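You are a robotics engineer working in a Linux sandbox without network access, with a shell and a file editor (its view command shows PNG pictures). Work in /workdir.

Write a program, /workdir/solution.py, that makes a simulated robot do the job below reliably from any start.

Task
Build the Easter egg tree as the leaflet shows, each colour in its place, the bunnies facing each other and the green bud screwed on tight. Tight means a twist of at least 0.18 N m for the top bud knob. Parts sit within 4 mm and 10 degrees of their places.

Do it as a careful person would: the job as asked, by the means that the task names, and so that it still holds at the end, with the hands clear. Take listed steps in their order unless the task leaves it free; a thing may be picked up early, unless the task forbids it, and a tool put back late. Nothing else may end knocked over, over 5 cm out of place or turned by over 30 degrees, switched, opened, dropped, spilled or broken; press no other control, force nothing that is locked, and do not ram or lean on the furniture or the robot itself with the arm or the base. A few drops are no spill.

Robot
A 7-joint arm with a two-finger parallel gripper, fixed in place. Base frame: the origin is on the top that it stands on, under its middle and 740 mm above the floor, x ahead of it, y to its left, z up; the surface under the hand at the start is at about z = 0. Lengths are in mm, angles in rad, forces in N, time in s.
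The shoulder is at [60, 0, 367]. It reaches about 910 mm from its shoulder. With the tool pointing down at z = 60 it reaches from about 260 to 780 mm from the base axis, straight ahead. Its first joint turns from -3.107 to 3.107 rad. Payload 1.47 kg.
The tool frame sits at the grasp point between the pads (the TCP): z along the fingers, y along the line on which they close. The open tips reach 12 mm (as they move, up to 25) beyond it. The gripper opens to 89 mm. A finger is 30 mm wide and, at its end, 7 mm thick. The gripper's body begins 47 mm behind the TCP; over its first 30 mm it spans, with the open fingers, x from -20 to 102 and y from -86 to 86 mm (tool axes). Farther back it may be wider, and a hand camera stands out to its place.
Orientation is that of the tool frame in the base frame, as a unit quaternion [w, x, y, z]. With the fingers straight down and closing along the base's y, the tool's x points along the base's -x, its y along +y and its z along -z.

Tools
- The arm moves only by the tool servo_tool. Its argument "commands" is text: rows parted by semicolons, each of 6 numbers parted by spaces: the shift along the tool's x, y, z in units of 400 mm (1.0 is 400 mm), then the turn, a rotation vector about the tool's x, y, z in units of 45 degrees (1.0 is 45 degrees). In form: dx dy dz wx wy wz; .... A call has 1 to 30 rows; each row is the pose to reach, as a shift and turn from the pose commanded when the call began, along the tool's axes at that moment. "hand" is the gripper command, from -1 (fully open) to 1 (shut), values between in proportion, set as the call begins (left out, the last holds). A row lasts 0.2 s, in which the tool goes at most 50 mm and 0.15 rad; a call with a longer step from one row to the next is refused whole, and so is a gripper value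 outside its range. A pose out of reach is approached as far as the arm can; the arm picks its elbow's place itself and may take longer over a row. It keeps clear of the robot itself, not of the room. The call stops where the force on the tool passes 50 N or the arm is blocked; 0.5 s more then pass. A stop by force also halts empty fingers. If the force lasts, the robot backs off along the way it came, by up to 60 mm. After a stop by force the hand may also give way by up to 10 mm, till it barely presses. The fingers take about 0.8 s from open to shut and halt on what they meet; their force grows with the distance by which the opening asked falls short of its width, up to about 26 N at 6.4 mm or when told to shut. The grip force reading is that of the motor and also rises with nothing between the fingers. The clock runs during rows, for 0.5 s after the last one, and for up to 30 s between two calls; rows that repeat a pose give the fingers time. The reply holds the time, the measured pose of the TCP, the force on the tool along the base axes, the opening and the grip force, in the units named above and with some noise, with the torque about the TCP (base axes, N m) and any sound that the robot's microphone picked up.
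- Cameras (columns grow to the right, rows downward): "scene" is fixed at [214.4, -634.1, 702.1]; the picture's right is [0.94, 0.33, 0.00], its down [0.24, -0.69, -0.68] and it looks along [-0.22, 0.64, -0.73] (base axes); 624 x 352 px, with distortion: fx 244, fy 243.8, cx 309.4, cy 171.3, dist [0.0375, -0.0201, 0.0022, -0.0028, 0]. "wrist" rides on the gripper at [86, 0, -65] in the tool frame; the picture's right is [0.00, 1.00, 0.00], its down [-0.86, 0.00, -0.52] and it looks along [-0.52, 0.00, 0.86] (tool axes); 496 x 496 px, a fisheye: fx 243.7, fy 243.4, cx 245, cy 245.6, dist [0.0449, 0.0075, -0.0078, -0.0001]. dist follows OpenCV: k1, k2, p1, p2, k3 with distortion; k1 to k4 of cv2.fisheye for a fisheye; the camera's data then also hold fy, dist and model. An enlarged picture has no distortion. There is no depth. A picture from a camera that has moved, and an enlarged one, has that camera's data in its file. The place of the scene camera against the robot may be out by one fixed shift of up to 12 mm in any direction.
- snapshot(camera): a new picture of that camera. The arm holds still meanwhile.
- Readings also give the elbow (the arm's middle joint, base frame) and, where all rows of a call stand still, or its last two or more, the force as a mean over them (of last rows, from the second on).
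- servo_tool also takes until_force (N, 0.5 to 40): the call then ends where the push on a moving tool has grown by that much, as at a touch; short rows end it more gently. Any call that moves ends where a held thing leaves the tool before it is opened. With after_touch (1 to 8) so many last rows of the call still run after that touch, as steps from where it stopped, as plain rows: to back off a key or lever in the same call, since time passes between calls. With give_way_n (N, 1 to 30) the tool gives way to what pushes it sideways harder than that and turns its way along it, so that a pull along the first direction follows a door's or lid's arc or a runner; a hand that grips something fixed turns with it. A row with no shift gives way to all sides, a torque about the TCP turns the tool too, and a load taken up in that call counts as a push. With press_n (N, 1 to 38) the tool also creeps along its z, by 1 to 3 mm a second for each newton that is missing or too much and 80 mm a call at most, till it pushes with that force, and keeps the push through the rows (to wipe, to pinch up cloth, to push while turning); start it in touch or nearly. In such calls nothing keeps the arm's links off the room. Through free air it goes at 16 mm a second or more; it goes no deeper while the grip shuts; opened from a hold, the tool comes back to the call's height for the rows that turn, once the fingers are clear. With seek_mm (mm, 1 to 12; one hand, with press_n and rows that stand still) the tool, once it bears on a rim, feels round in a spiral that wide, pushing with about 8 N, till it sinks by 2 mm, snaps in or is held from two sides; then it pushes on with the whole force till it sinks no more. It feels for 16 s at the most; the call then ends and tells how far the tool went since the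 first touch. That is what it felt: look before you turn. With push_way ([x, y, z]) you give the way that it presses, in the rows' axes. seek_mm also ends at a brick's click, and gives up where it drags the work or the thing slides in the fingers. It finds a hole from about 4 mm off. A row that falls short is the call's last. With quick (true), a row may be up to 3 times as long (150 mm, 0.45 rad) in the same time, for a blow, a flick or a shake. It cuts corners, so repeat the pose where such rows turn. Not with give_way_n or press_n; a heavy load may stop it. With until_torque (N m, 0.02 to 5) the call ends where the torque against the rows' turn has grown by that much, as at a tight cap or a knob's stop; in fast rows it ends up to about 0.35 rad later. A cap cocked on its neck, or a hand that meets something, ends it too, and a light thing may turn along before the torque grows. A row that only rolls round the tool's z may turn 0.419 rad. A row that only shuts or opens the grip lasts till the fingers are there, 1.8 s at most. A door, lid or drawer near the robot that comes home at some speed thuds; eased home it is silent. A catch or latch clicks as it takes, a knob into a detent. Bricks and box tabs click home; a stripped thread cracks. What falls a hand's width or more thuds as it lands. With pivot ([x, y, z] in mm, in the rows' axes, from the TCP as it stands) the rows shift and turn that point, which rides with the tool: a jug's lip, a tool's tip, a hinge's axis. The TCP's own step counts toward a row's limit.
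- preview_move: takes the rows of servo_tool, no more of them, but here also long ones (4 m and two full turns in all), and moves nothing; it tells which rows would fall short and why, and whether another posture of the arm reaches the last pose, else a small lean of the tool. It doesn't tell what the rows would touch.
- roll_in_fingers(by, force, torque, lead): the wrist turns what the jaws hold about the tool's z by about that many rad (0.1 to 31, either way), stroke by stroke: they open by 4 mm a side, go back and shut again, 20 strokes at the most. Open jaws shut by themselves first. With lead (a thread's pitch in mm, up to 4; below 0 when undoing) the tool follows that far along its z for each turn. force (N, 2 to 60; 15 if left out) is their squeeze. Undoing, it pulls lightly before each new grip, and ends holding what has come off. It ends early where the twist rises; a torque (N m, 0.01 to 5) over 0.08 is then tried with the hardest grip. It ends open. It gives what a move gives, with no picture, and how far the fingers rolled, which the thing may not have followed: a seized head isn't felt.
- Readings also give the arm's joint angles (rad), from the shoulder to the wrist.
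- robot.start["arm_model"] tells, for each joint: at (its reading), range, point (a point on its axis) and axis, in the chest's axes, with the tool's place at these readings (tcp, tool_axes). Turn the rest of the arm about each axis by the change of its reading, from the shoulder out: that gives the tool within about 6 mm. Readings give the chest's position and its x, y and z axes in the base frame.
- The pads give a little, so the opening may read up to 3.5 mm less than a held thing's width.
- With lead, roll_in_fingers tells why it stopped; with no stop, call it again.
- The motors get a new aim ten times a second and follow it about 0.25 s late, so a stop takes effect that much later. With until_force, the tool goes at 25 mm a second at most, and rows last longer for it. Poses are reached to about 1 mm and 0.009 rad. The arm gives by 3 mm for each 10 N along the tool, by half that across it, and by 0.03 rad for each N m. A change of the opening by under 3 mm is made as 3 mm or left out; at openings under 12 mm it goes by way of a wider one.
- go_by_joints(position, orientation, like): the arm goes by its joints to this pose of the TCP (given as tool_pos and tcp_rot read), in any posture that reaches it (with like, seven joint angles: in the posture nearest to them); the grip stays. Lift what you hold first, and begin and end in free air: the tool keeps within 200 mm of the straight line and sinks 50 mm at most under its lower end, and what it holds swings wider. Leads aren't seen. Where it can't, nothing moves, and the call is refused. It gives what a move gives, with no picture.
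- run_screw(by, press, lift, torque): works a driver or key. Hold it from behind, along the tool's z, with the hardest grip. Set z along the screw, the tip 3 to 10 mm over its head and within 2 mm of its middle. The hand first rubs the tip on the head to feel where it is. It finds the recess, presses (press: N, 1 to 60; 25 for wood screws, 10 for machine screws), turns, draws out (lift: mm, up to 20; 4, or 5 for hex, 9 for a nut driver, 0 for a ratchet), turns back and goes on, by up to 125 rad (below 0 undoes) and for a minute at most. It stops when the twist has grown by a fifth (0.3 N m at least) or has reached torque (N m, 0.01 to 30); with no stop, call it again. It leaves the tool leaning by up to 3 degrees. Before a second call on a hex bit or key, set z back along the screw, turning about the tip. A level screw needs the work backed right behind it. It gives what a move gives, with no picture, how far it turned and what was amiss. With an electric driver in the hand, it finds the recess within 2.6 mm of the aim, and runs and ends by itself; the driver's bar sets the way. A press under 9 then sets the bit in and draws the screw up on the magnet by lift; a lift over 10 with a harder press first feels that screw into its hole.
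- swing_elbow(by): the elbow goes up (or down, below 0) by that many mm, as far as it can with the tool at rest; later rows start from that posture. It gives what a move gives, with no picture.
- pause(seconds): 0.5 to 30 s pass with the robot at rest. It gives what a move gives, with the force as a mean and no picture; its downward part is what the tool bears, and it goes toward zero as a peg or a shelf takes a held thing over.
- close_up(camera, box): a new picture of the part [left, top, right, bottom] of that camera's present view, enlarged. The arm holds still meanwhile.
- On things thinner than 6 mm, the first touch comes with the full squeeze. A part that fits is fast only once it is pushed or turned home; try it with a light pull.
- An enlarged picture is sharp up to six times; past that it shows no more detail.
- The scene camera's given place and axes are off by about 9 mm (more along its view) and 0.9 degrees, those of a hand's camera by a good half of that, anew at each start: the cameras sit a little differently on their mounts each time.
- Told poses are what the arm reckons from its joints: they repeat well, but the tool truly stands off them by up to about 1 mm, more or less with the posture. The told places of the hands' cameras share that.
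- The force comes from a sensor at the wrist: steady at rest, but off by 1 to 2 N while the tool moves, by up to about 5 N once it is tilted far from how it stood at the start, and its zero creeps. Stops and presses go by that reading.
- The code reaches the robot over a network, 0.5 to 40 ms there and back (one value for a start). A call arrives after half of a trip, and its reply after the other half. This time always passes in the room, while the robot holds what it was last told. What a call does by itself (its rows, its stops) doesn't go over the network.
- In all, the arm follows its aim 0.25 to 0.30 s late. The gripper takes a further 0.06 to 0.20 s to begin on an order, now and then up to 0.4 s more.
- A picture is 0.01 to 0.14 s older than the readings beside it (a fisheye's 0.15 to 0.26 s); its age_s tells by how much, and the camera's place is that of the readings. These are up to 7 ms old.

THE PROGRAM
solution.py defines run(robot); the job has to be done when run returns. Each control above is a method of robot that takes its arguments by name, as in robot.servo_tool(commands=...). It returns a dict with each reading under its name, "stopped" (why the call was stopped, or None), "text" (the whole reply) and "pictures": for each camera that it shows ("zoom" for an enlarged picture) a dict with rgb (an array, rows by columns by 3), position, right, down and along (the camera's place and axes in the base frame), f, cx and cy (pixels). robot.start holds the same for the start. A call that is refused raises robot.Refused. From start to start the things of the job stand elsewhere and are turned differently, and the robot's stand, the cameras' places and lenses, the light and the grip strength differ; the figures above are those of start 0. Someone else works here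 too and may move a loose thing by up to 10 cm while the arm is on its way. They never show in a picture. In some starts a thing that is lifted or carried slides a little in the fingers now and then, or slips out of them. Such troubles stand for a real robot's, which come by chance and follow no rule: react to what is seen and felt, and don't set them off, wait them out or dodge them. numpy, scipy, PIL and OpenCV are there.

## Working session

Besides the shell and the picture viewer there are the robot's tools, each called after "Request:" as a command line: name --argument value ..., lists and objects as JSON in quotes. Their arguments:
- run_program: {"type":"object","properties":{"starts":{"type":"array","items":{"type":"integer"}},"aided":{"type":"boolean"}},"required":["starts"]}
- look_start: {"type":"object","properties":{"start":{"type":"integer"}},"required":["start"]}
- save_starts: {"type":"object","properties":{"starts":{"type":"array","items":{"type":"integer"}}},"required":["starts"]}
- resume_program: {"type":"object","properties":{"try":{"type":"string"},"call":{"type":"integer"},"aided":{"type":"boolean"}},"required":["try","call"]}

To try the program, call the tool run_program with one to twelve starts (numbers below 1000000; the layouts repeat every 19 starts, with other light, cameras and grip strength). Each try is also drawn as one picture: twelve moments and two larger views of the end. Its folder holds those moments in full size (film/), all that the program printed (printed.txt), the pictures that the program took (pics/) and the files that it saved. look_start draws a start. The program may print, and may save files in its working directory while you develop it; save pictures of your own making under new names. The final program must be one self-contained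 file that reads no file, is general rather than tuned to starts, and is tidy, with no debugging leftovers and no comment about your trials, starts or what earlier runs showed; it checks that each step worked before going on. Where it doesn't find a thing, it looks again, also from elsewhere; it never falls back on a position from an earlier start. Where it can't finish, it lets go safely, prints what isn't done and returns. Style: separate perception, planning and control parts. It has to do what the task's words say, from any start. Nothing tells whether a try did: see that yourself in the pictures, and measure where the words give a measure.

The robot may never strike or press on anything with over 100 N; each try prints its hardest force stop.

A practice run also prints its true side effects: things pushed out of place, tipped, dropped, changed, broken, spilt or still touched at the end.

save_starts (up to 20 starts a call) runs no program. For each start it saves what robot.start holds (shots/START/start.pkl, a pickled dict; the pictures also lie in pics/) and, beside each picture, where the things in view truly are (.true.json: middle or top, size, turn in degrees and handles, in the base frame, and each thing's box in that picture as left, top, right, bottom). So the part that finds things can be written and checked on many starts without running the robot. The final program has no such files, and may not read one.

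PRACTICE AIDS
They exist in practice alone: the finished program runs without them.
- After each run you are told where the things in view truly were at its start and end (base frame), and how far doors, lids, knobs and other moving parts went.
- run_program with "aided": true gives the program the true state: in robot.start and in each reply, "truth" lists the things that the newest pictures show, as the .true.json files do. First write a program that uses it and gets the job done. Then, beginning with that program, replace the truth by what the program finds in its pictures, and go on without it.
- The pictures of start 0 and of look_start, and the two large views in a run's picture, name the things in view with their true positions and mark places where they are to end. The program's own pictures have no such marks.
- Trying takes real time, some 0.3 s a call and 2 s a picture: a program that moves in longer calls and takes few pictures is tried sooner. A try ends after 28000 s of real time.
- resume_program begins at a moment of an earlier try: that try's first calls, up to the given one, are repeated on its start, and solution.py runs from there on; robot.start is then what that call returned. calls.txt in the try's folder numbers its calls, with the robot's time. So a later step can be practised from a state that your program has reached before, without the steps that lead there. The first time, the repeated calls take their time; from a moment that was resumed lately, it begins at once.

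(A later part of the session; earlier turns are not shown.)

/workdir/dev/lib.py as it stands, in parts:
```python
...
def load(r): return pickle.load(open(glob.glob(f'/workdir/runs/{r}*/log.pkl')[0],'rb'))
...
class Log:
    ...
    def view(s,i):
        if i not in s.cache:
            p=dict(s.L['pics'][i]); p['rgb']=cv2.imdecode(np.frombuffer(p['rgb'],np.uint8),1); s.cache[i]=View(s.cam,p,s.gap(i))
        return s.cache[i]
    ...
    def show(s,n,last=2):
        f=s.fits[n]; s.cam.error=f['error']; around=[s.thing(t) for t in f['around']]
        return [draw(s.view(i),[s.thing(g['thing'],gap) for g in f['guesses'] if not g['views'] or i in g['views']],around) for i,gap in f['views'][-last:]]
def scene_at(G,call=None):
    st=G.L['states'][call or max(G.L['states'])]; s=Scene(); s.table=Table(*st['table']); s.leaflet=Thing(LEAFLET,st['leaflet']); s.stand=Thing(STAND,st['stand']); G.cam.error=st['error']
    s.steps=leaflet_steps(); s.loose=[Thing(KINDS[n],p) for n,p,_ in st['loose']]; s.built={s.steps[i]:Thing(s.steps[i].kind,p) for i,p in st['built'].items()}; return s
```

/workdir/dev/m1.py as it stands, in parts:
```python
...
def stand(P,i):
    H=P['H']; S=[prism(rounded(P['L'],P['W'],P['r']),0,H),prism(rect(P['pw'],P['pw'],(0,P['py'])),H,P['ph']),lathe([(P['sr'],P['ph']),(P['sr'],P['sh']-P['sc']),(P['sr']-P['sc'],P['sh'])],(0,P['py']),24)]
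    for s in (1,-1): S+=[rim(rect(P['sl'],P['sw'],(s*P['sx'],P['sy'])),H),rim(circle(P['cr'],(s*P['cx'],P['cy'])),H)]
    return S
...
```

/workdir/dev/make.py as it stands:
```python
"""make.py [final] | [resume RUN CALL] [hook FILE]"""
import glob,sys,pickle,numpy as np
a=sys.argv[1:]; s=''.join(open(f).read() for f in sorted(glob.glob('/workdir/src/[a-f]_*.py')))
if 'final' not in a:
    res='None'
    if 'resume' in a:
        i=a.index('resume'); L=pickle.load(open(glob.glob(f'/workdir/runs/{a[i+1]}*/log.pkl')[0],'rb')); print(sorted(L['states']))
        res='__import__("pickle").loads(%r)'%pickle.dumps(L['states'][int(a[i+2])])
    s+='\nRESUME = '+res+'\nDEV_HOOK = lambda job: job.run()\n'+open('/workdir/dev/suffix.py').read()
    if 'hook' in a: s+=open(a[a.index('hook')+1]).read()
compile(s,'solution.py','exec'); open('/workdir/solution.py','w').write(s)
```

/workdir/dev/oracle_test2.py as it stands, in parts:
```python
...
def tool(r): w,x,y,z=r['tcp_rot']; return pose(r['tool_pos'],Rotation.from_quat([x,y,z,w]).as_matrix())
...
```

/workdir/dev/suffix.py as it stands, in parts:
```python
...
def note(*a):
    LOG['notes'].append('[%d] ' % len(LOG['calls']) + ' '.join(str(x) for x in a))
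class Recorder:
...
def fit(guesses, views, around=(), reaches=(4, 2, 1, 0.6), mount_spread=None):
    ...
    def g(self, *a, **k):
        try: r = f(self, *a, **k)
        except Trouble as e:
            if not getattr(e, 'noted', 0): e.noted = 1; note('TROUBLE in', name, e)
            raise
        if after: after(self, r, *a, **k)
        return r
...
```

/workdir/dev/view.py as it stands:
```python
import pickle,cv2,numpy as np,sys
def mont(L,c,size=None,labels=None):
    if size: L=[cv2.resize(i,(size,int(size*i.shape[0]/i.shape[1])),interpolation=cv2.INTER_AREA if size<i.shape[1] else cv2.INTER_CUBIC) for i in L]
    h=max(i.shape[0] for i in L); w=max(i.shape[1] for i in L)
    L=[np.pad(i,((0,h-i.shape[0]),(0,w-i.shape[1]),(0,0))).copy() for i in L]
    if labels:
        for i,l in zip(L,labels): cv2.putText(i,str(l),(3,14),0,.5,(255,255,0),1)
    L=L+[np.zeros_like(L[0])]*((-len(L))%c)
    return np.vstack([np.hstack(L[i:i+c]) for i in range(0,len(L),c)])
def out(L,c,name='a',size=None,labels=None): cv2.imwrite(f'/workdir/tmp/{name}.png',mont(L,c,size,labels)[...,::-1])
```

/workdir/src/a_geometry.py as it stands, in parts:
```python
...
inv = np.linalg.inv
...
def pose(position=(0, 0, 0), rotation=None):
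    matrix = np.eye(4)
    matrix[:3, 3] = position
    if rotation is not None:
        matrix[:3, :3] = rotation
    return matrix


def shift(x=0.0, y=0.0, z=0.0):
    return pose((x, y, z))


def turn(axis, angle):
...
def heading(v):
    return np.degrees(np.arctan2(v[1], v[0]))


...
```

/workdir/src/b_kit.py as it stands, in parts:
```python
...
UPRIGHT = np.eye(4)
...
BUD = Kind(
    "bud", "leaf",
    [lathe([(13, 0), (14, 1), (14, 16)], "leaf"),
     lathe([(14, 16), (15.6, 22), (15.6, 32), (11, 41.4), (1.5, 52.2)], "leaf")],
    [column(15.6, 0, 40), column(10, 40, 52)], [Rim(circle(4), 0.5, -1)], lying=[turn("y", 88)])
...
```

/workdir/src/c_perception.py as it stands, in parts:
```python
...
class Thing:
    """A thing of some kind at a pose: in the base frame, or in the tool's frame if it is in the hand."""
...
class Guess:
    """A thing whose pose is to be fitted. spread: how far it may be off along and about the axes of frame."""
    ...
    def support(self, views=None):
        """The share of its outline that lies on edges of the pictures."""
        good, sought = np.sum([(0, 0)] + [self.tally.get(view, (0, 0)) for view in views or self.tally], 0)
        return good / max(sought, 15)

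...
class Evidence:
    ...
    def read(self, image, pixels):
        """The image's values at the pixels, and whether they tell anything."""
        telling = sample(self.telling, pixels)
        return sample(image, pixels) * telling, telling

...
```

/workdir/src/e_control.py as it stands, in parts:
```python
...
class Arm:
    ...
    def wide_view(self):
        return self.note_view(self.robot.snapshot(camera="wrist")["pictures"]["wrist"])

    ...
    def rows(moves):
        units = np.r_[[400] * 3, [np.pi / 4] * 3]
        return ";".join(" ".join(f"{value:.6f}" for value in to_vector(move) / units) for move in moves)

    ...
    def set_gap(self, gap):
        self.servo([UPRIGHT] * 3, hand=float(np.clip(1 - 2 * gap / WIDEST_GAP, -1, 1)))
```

```bash
cd /workdir; ls runs/024_start0 runs/024_start0/film; cat runs/024_start0/printed.txt | tail -5; python3 - <<'E'
exec(open('/workdir/dev/lib.py').read())
G=Log('024')
idx=lambda call:[i for i,p in enumerate(G.L['pics']) if p['call']==call][0]
out([G.view(idx(c)).picture['rgb'] for c in (10,16,23,53,60,62,64,68)]+G.show(1,1)+G.show(7,1)+G.show(39,2),4,'a',450)
E
```

```text
runs/024_start0:
calls.txt
film
film.png
log.pkl
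notes.txt
pics
printed.txt
solution.py

runs/024_start0/film:
00_331s.png
01_368s.png
02_413s.png
03_484s.png
04_540s.png
05_599s.png
06_669s.png
07_744s.png
08_829s.png
09_1019s.png
10_1138s.png
11_1208s.png
139 calls 39 pics 171s (robot 161s) []
```

View /workdir/tmp/a.png

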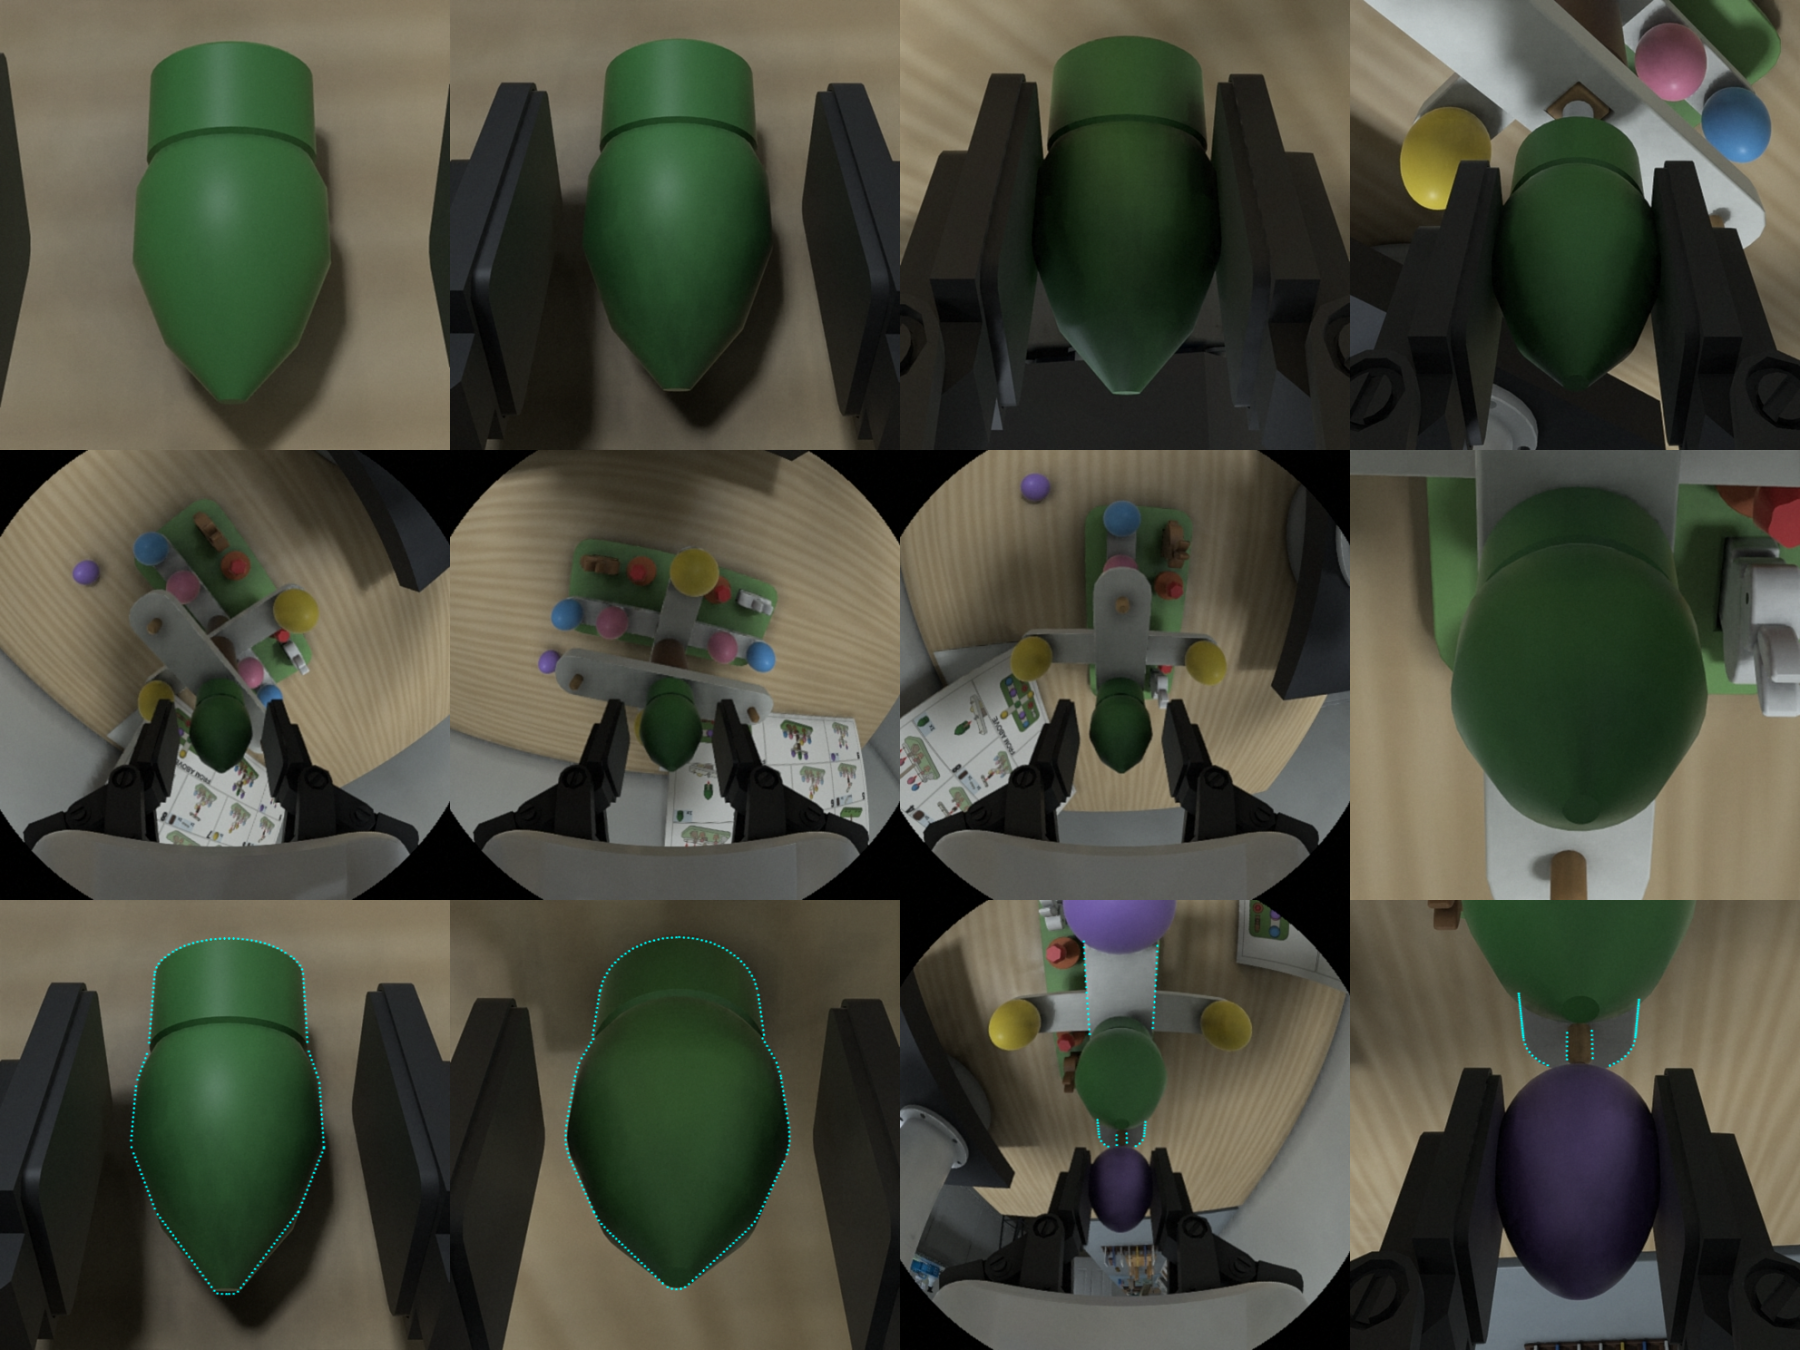

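```bash
cd /workdir; cat > tmp/h.py <<'E'
def DEV_HOOK(job):
    a=job.arm; r=a.robot
    rep=r.pause(seconds=1); t0=np.array(rep['ft_torque']); note('zero',t0)
    rep=r.servo_tool(commands=a.rows([UPRIGHT]*3),hand=1); note('grip',rep['finger_gap'],rep['ft_torque'],rep['contact_force'])
    for i in range(14):
        rep=r.servo_tool(commands=a.rows([turn('z',-1.5)]*4)); a.read(rep); note('undo',round(heading(a.tool[:2,0]),1),rep['ft_torque'],rep['contact_force'],rep['stopped'])
    a.wide_view()
E
python3 dev/make.py resume 024 27 hook tmp/h.py; python3 - <<'E'
exec(open('/workdir/dev/lib.py').read())
G=Log('024'); s=scene_at(G,68); idx=lambda call:[i for i,p in enumerate(G.L['pics']) if p['call']==call][0]
for cs in ((60,),(62,),(64,),(67,68)):
    b=Thing(BUD,s.stand.pose@shift(0,20,184)); g=Guess(b,[.5,.5,6,.3,.3,.01]); V=[G.view(idx(c)) for c in cs]; fit([g],V,[],(8,5,3,1.5,.7)); print(cs,(inv(s.stand.pose)@b.pose)[:3,3],g.support())
E
```

```text
[1, 27, 68, 104, 139]
(60,) [  0.61  19.63 183.67] 0.8478260869565217
(62,) [  1.02  19.94 180.24] 0.8478260869565217
(64,) [  0.49  19.94 179.22] 0.9361702127659575
(67, 68) [  0.95  19.59 179.33] 0.8632075471698113
```

Request:
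resume_program --try "024_start0" --call 741

```text
start 0: the program ran to its end; ended at 1139 s after 18 calls; force stops 0; side effects: et bud is still touched; picture: runs/025_start0/film.png
truly, at the start (base frame, mm): tree stand middle [327.0, 129.0, 97.0], turned -94.0 degrees; short trunk sleeve middle [343.0, 615.0, 11.0], turned 166.0 degrees; long branch middle [332.0, 307.0, 12.0], turned 5.0 degrees; painted egg middle [445.0, -327.0, 21.0], turned 27.0 degrees; painted egg middle [506.0, -86.0, 21.0], turned -3.0 degrees; painted egg middle [329.0, -144.0, 21.0], turned -179.0 degrees; painted egg middle [279.0, -253.0, 21.0], turned 52.0 degrees; long trunk sleeve middle [286.0, 494.0, 25.0], turned -123.0 degrees; medium branch middle [355.0, 400.0, 12.0], turned -178.0 degrees; painted egg middle [197.0, -247.0, 21.0], turned -25.0 degrees; painted egg middle [413.0, -214.0, 21.0], turned 49.0 degrees; long trunk sleeve middle [378.0, 484.0, 25.0], turned 126.0 degrees; short branch middle [110.0, 460.0, 12.0], turned 112.0 degrees; painted egg middle [432.0, -38.0, 21.0], turned 165.0 degrees; painted egg middle [62.0, -292.0, 21.0], turned 115.0 degrees; wooden bunny middle [221.0, -134.0, 38.0], turned -65.0 degrees
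truly, at the end (base frame, mm): tree stand middle [327.0, 129.0, 97.0], turned -94.0 degrees; long branch middle [347.0, 128.0, 56.0], turned 86.0 degrees; painted egg middle [351.0, 187.0, 78.0], turned 159.0 degrees; painted egg middle [342.0, 68.0, 78.0], turned 52.0 degrees; painted egg middle [339.0, 19.0, 78.0], turned 147.0 degrees; painted egg middle [355.0, 235.0, 78.0], turned -163.0 degrees; long trunk sleeve middle [346.0, 128.0, 82.0], turned -142.0 degrees; medium branch middle [347.0, 127.0, 118.0], turned 175.0 degrees; painted egg middle [417.0, 121.0, 140.0], turned 31.0 degrees; painted egg middle [278.0, 133.0, 140.0], turned 74.0 degrees; long trunk sleeve middle [348.0, 127.0, 144.0], turned 76.0 degrees; short branch middle [347.0, 127.0, 180.0], turned 86.0 degrees; painted egg middle [432.0, -38.0, 21.0], turned 165.0 degrees; painted egg middle [62.0, -292.0, 21.0], turned 115.0 degrees; potted wooden tulip middle [296.0, 174.0, 46.0], turned 108.0 degrees; wooden bunny middle [286.0, 42.0, 53.0], turned 86.0 degrees
18 calls 2 pics 26s (robot 26s) []
```

```bash
cd /workdir; cat runs/025_start0/notes.txt
```

```text
[2] zero [ 0.  -0.1  0. ]
[3] grip 30.8 [0.01, -0.09, 0.02] [-0.4, 0.1, 0.6]
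[4] undo -91.8 [-0.03, -0.04, -0.14] [-0.6, 0.3, 1.3] None
[5] undo -90.2 [0.0, -0.1, -0.13] [-0.3, 0.3, 0.6] None
[6] undo -88.9 [0.01, -0.09, -0.1] [-0.4, -0.1, 1.0] None
[7] undo -87.4 [-0.02, -0.09, -0.11] [-0.8, -0.1, 1.2] None
[8] undo -85.5 [0.02, -0.26, -0.12] [-2.0, -0.7, 2.2] None
[9] undo -84.2 [0.05, -0.08, -0.06] [-0.1, 0.1, 0.7] None
[10] undo -82.6 [0.03, -0.08, -0.06] [-0.5, -0.1, 0.8] None
[11] undo -81.2 [0.01, -0.06, -0.06] [-0.4, 0.2, 0.8] None
[12] undo -79.7 [0.04, -0.09, -0.07] [-0.7, -0.1, 0.9] None
[13] undo -78.1 [-0.04, -0.08, -0.06] [-0.5, 0.3, 0.8] None
[14] undo -76.7 [-0.06, 0.05, -0.05] [-0.1, 0.3, 0.8] None
[15] undo -75.3 [-0.01, -0.07, -0.03] [-0.4, 0.2, 0.8] None
[16] undo -73.6 [0.02, -0.1, -0.05] [-0.8, 0.0, 1.0] None
[17] undo -72.2 [0.04, -0.07, -0.05] [-0.6, -0.1, 0.8] None
```

```bash
cd /workdir; cat > tmp/h.py <<'E'
def DEV_HOOK(job):
    a=job.arm; r=a.robot
    rep=r.servo_tool(commands=a.rows([UPRIGHT]*3),hand=1); a.read(rep); note('grip',round(heading(a.tool[:2,0]),1),rep['ft_torque'])
    for i in range(24):
        rep=r.servo_tool(commands=a.rows([turn('z',1.0 if i<12 else 2)]*4)); a.read(rep); note(round(heading(a.tool[:2,0]),1),rep['ft_torque'][2],rep['stopped'] or '',[l for l in rep['text'].split('\n') if 'crack' in l or 'sound' in l])
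    a.set_gap(50)
E
python3 dev/make.py resume 024 27 hook tmp/h.py
```

```text
[1, 27, 68, 104, 139]
```

Request:
resume_program --try "024_start0" --call 741

```text
start 0: the program ran to its end; ended at 1154 s after 27 calls; force stops 0; side effects: none; picture: runs/026_start0/film.png
truly, at the start (base frame, mm): tree stand middle [327.0, 129.0, 97.0], turned -94.0 degrees; short trunk sleeve middle [343.0, 615.0, 11.0], turned 166.0 degrees; long branch middle [332.0, 307.0, 12.0], turned 5.0 degrees; painted egg middle [445.0, -327.0, 21.0], turned 27.0 degrees; painted egg middle [506.0, -86.0, 21.0], turned -3.0 degrees; painted egg middle [329.0, -144.0, 21.0], turned -179.0 degrees; painted egg middle [279.0, -253.0, 21.0], turned 52.0 degrees; long trunk sleeve middle [286.0, 494.0, 25.0], turned -123.0 degrees; medium branch middle [355.0, 400.0, 12.0], turned -178.0 degrees; painted egg middle [197.0, -247.0, 21.0], turned -25.0 degrees; painted egg middle [413.0, -214.0, 21.0], turned 49.0 degrees; long trunk sleeve middle [378.0, 484.0, 25.0], turned 126.0 degrees; short branch middle [110.0, 460.0, 12.0], turned 112.0 degrees; painted egg middle [432.0, -38.0, 21.0], turned 165.0 degrees; painted egg middle [62.0, -292.0, 21.0], turned 115.0 degrees; wooden bunny middle [221.0, -134.0, 38.0], turned -65.0 degrees
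truly, at the end (base frame, mm): tree stand middle [327.0, 129.0, 97.0], turned -95.0 degrees; long branch middle [347.0, 128.0, 56.0], turned 86.0 degrees; painted egg middle [351.0, 187.0, 78.0], turned 159.0 degrees; painted egg middle [342.0, 68.0, 78.0], turned 52.0 degrees; painted egg middle [339.0, 19.0, 78.0], turned 147.0 degrees; painted egg middle [355.0, 235.0, 78.0], turned -163.0 degrees; long trunk sleeve middle [346.0, 127.0, 82.0], turned -142.0 degrees; medium branch middle [347.0, 127.0, 118.0], turned 174.0 degrees; painted egg middle [417.0, 120.0, 140.0], turned 31.0 degrees; painted egg middle [278.0, 134.0, 140.0], turned 73.0 degrees; long trunk sleeve middle [347.0, 127.0, 144.0], turned 75.0 degrees; short branch middle [347.0, 127.0, 180.0], turned 85.0 degrees; painted egg middle [432.0, -38.0, 21.0], turned 165.0 degrees; painted egg middle [62.0, -292.0, 21.0], turned 115.0 degrees; wooden bunny middle [300.0, 222.0, 53.0], turned -94.0 degrees; potted wooden tulip middle [296.0, 174.0, 46.0], turned 108.0 degrees
27 calls 1 pics 42s (robot 42s) []
```

```bash
cd /workdir; cat runs/026_start0/notes.txt | tr '\n' ' '
```

```text
[2] grip -93.0 [0.02, -0.1, 0.02] [3] -93.7 0.19  [] [4] -94.6 0.2  [] [5] -95.4 0.2  [] [6] -96.7 0.17  [] [7] -97.4 0.23  [] [8] -98.6 0.24  [] [9] -99.5 0.21  [] [10] -100.6 0.26  [] [11] -101.3 0.26  [] [12] -102.5 0.29  [] [13] -103.3 0.28  [] [14] -104.5 0.19  [] [15] -106.4 0.27  [] [16] -108.8 0.18  [] [17] -110.5 0.19  [] [18] -112.6 0.16  [] [19] -114.8 0.12  [] [20] -116.5 0.2  [] [21] -118.5 0.22  [] [22] -120.4 0.28  [] [23] -122.6 0.15  [] [24] -124.3 0.27  [] [25] -126.6 0.21  [] [26] -128.6 0.2  [] 
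```

```bash
cd /workdir; cat > tmp/h.py <<'E'
def DEV_HOOK(job):
    a=job.arm; r=a.robot
    def look(full=False):
        rep=r.close_up(camera='wrist',box=[225,290,265,330])
        note([t if full else (t['name'][:4],t.get('turn',t.get('yaw'))) for t in rep['truth'] if 'bud' in t['name'] or ('stand' in t['name'] and not full)], [k for k in rep if k not in('truth','text','pictures')][:0])
    look(True)
    for tq in (0.26,0.3,0.35,0.45,0.6):
        rep=r.roll_in_fingers(by=3,force=30,torque=tq,lead=2); a.read(rep); note(tq,rep['text'].split('chest axes')[1].split('\n')[1:],rep['clock']); look()
E
python3 dev/make.py resume 024 27 hook tmp/h.py
```

```text
[1, 27, 68, 104, 139]
```

Request:
resume_program --try "024_start0" --call 741 --aided true

```text
start 0: the program ran to its end; ended at 1207 s after 12 calls; force stops 0; side effects: none; picture: runs/027_start0/film.png
truly, at the start (base frame, mm): tree stand middle [327.0, 129.0, 97.0], turned -94.0 degrees; short trunk sleeve middle [343.0, 615.0, 11.0], turned 166.0 degrees; long branch middle [332.0, 307.0, 12.0], turned 5.0 degrees; painted egg middle [445.0, -327.0, 21.0], turned 27.0 degrees; painted egg middle [506.0, -86.0, 21.0], turned -3.0 degrees; painted egg middle [329.0, -144.0, 21.0], turned -179.0 degrees; painted egg middle [279.0, -253.0, 21.0], turned 52.0 degrees; long trunk sleeve middle [286.0, 494.0, 25.0], turned -123.0 degrees; medium branch middle [355.0, 400.0, 12.0], turned -178.0 degrees; painted egg middle [197.0, -247.0, 21.0], turned -25.0 degrees; painted egg middle [413.0, -214.0, 21.0], turned 49.0 degrees; long trunk sleeve middle [378.0, 484.0, 25.0], turned 126.0 degrees; short branch middle [110.0, 460.0, 12.0], turned 112.0 degrees; painted egg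 middle [432.0, -38.0, 21.0], turned 165.0 degrees; painted egg middle [62.0, -292.0, 21.0], turned 115.0 degrees; wooden bunny middle [221.0, -134.0, 38.0], turned -65.0 degrees
truly, at the end (base frame, mm): tree stand middle [327.0, 129.0, 97.0], turned -94.0 degrees; long branch middle [347.0, 128.0, 56.0], turned 86.0 degrees; painted egg middle [351.0, 187.0, 78.0], turned 159.0 degrees; painted egg middle [342.0, 68.0, 78.0], turned 52.0 degrees; painted egg middle [339.0, 19.0, 78.0], turned 147.0 degrees; painted egg middle [355.0, 235.0, 78.0], turned -163.0 degrees; long trunk sleeve middle [346.0, 128.0, 82.0], turned -142.0 degrees; medium branch middle [347.0, 127.0, 118.0], turned 175.0 degrees; painted egg middle [417.0, 121.0, 140.0], turned 31.0 degrees; painted egg middle [278.0, 134.0, 140.0], turned 73.0 degrees; long trunk sleeve middle [348.0, 127.0, 144.0], turned 76.0 degrees; short branch middle [347.0, 127.0, 180.0], turned 85.0 degrees; painted egg middle [432.0, -38.0, 21.0], turned 165.0 degrees; painted egg middle [62.0, -292.0, 21.0], turned 115.0 degrees; wooden bunny middle [300.0, 222.0, 53.0], turned -94.0 degrees; potted wooden tulip middle [297.0, 174.0, 46.0], turned 108.0 degrees
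12 calls 7 pics 62s (robot 62s) []
```

```bash
cd /workdir; cat runs/027_start0/notes.txt
```

```text
[2] [] []
[3] 0.26 ['fingers rolled: 0.017', 'strokes: 2', 'stopped: the twist at the wrist rose to the torque asked for'] 1129.3
[4] [('tree', -94.0)] []
[5] 0.3 ['fingers rolled: 0.017', 'strokes: 2', 'stopped: the twist at the wrist rose to the torque asked for'] 1141.5
[6] [('tree', -94.0)] []
[7] 0.35 ['fingers rolled: 0.611', 'strokes: 2', 'stopped: the twist at the wrist rose to the torque asked for'] 1156.4
[8] [('tree', -94.0)] []
[9] 0.45 ['fingers rolled: 3.002', 'strokes: 3'] 1182.5
[10] [('tree', -94.0)] []
[11] 0.6 ['fingers rolled: 3.002', 'strokes: 3'] 1207.3
[12] [('tree', -94.0)] []
```

```bash
cd /workdir; python3 - <<'E'
exec(open('/workdir/dev/lib.py').read())
L=load('027'); print([t['name'] for t in L['calls'][1][2]['truth']], list(L['calls'][1][2]))
E
cat > tmp/h.py <<'E'
def DEV_HOOK(job):
    a=job.arm; r=a.robot
    rep=r.servo_tool(commands=a.rows([UPRIGHT]*3),hand=1); a.read(rep); h0=heading(a.tool[:2,0]); note('grip',rep['ft_torque'][2])
    for i in range(26):
        rep=r.servo_tool(commands=a.rows([turn('z',-1.0 if i<6 else -2)]*1)); a.read(rep); note(round(heading(a.tool[:2,0])-h0,1),rep['ft_torque'][2])
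    a.set_gap(50)
E
python3 dev/make.py resume 024 27 hook tmp/h.py
```

```text
['tree stand', 'long branch', 'painted egg', 'painted egg', 'painted egg', 'long trunk sleeve', 'medium branch', 'painted egg', 'painted egg', 'long trunk sleeve', 'short branch', 'painted egg', 'painted egg', 'wooden bunny', 'potted wooden tulip', 'wooden bunny'] ['stopped', 'text', '7.59 times; it has an f, cx and cy of its own', 'truth']
[1, 27, 68, 104, 139]
```

Request:
resume_program --try "027_start0" --call 753

```text
start 0: the program ran to its end; ended at 1230 s after 29 calls; force stops 0; side effects: none; picture: runs/028_start0/film.png
truly, at the start (base frame, mm): tree stand middle [327.0, 129.0, 97.0], turned -94.0 degrees; short trunk sleeve middle [343.0, 615.0, 11.0], turned 166.0 degrees; long branch middle [332.0, 307.0, 12.0], turned 5.0 degrees; painted egg middle [445.0, -327.0, 21.0], turned 27.0 degrees; painted egg middle [506.0, -86.0, 21.0], turned -3.0 degrees; painted egg middle [329.0, -144.0, 21.0], turned -179.0 degrees; painted egg middle [279.0, -253.0, 21.0], turned 52.0 degrees; long trunk sleeve middle [286.0, 494.0, 25.0], turned -123.0 degrees; medium branch middle [355.0, 400.0, 12.0], turned -178.0 degrees; painted egg middle [197.0, -247.0, 21.0], turned -25.0 degrees; painted egg middle [413.0, -214.0, 21.0], turned 49.0 degrees; long trunk sleeve middle [378.0, 484.0, 25.0], turned 126.0 degrees; short branch middle [110.0, 460.0, 12.0], turned 112.0 degrees; painted egg middle [432.0, -38.0, 21.0], turned 165.0 degrees; painted egg middle [62.0, -292.0, 21.0], turned 115.0 degrees; wooden bunny middle [221.0, -134.0, 38.0], turned -65.0 degrees
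truly, at the end (base frame, mm): tree stand middle [327.0, 129.0, 97.0], turned -94.0 degrees; long branch middle [347.0, 128.0, 56.0], turned 86.0 degrees; painted egg middle [351.0, 187.0, 78.0], turned 159.0 degrees; painted egg middle [342.0, 68.0, 78.0], turned 52.0 degrees; painted egg middle [339.0, 19.0, 78.0], turned 147.0 degrees; painted egg middle [355.0, 235.0, 78.0], turned -163.0 degrees; long trunk sleeve middle [346.0, 128.0, 82.0], turned -142.0 degrees; medium branch middle [347.0, 127.0, 118.0], turned 175.0 degrees; painted egg middle [417.0, 121.0, 140.0], turned 31.0 degrees; painted egg middle [278.0, 133.0, 140.0], turned 74.0 degrees; long trunk sleeve middle [348.0, 127.0, 144.0], turned 76.0 degrees; short branch middle [347.0, 127.0, 180.0], turned 86.0 degrees; painted egg middle [432.0, -38.0, 21.0], turned 165.0 degrees; painted egg middle [62.0, -292.0, 21.0], turned 115.0 degrees; wooden bunny middle [300.0, 222.0, 53.0], turned -94.0 degrees; potted wooden tulip middle [297.0, 174.0, 46.0], turned 108.0 degrees
29 calls 1 pics 24s (robot 24s) []
```

```bash
cd /workdir; cat runs/028_start0/notes.txt | tr '\n' ' '
```

```text
[2] grip -0.07 [3] 0.8 -0.16 [4] 1.7 -0.24 [5] 2.6 -0.25 [6] 3.5 -0.24 [7] 4.5 -0.28 [8] 5.4 -0.28 [9] 7.5 -0.36 [10] 9.3 -0.33 [11] 11.4 -0.32 [12] 13.6 -0.25 [13] 15.7 -0.19 [14] 17.9 -0.21 [15] 19.6 -0.18 [16] 21.6 -0.23 [17] 23.6 -0.24 [18] 25.4 -0.24 [19] 27.5 -0.29 [20] 29.7 -0.22 [21] 31.6 -0.3 [22] 33.7 -0.19 [23] 35.7 -0.2 [24] 37.8 -0.18 [25] 39.5 -0.16 [26] 41.7 -0.13 [27] 43.9 -0.12 [28] 45.7 -0.1 
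```

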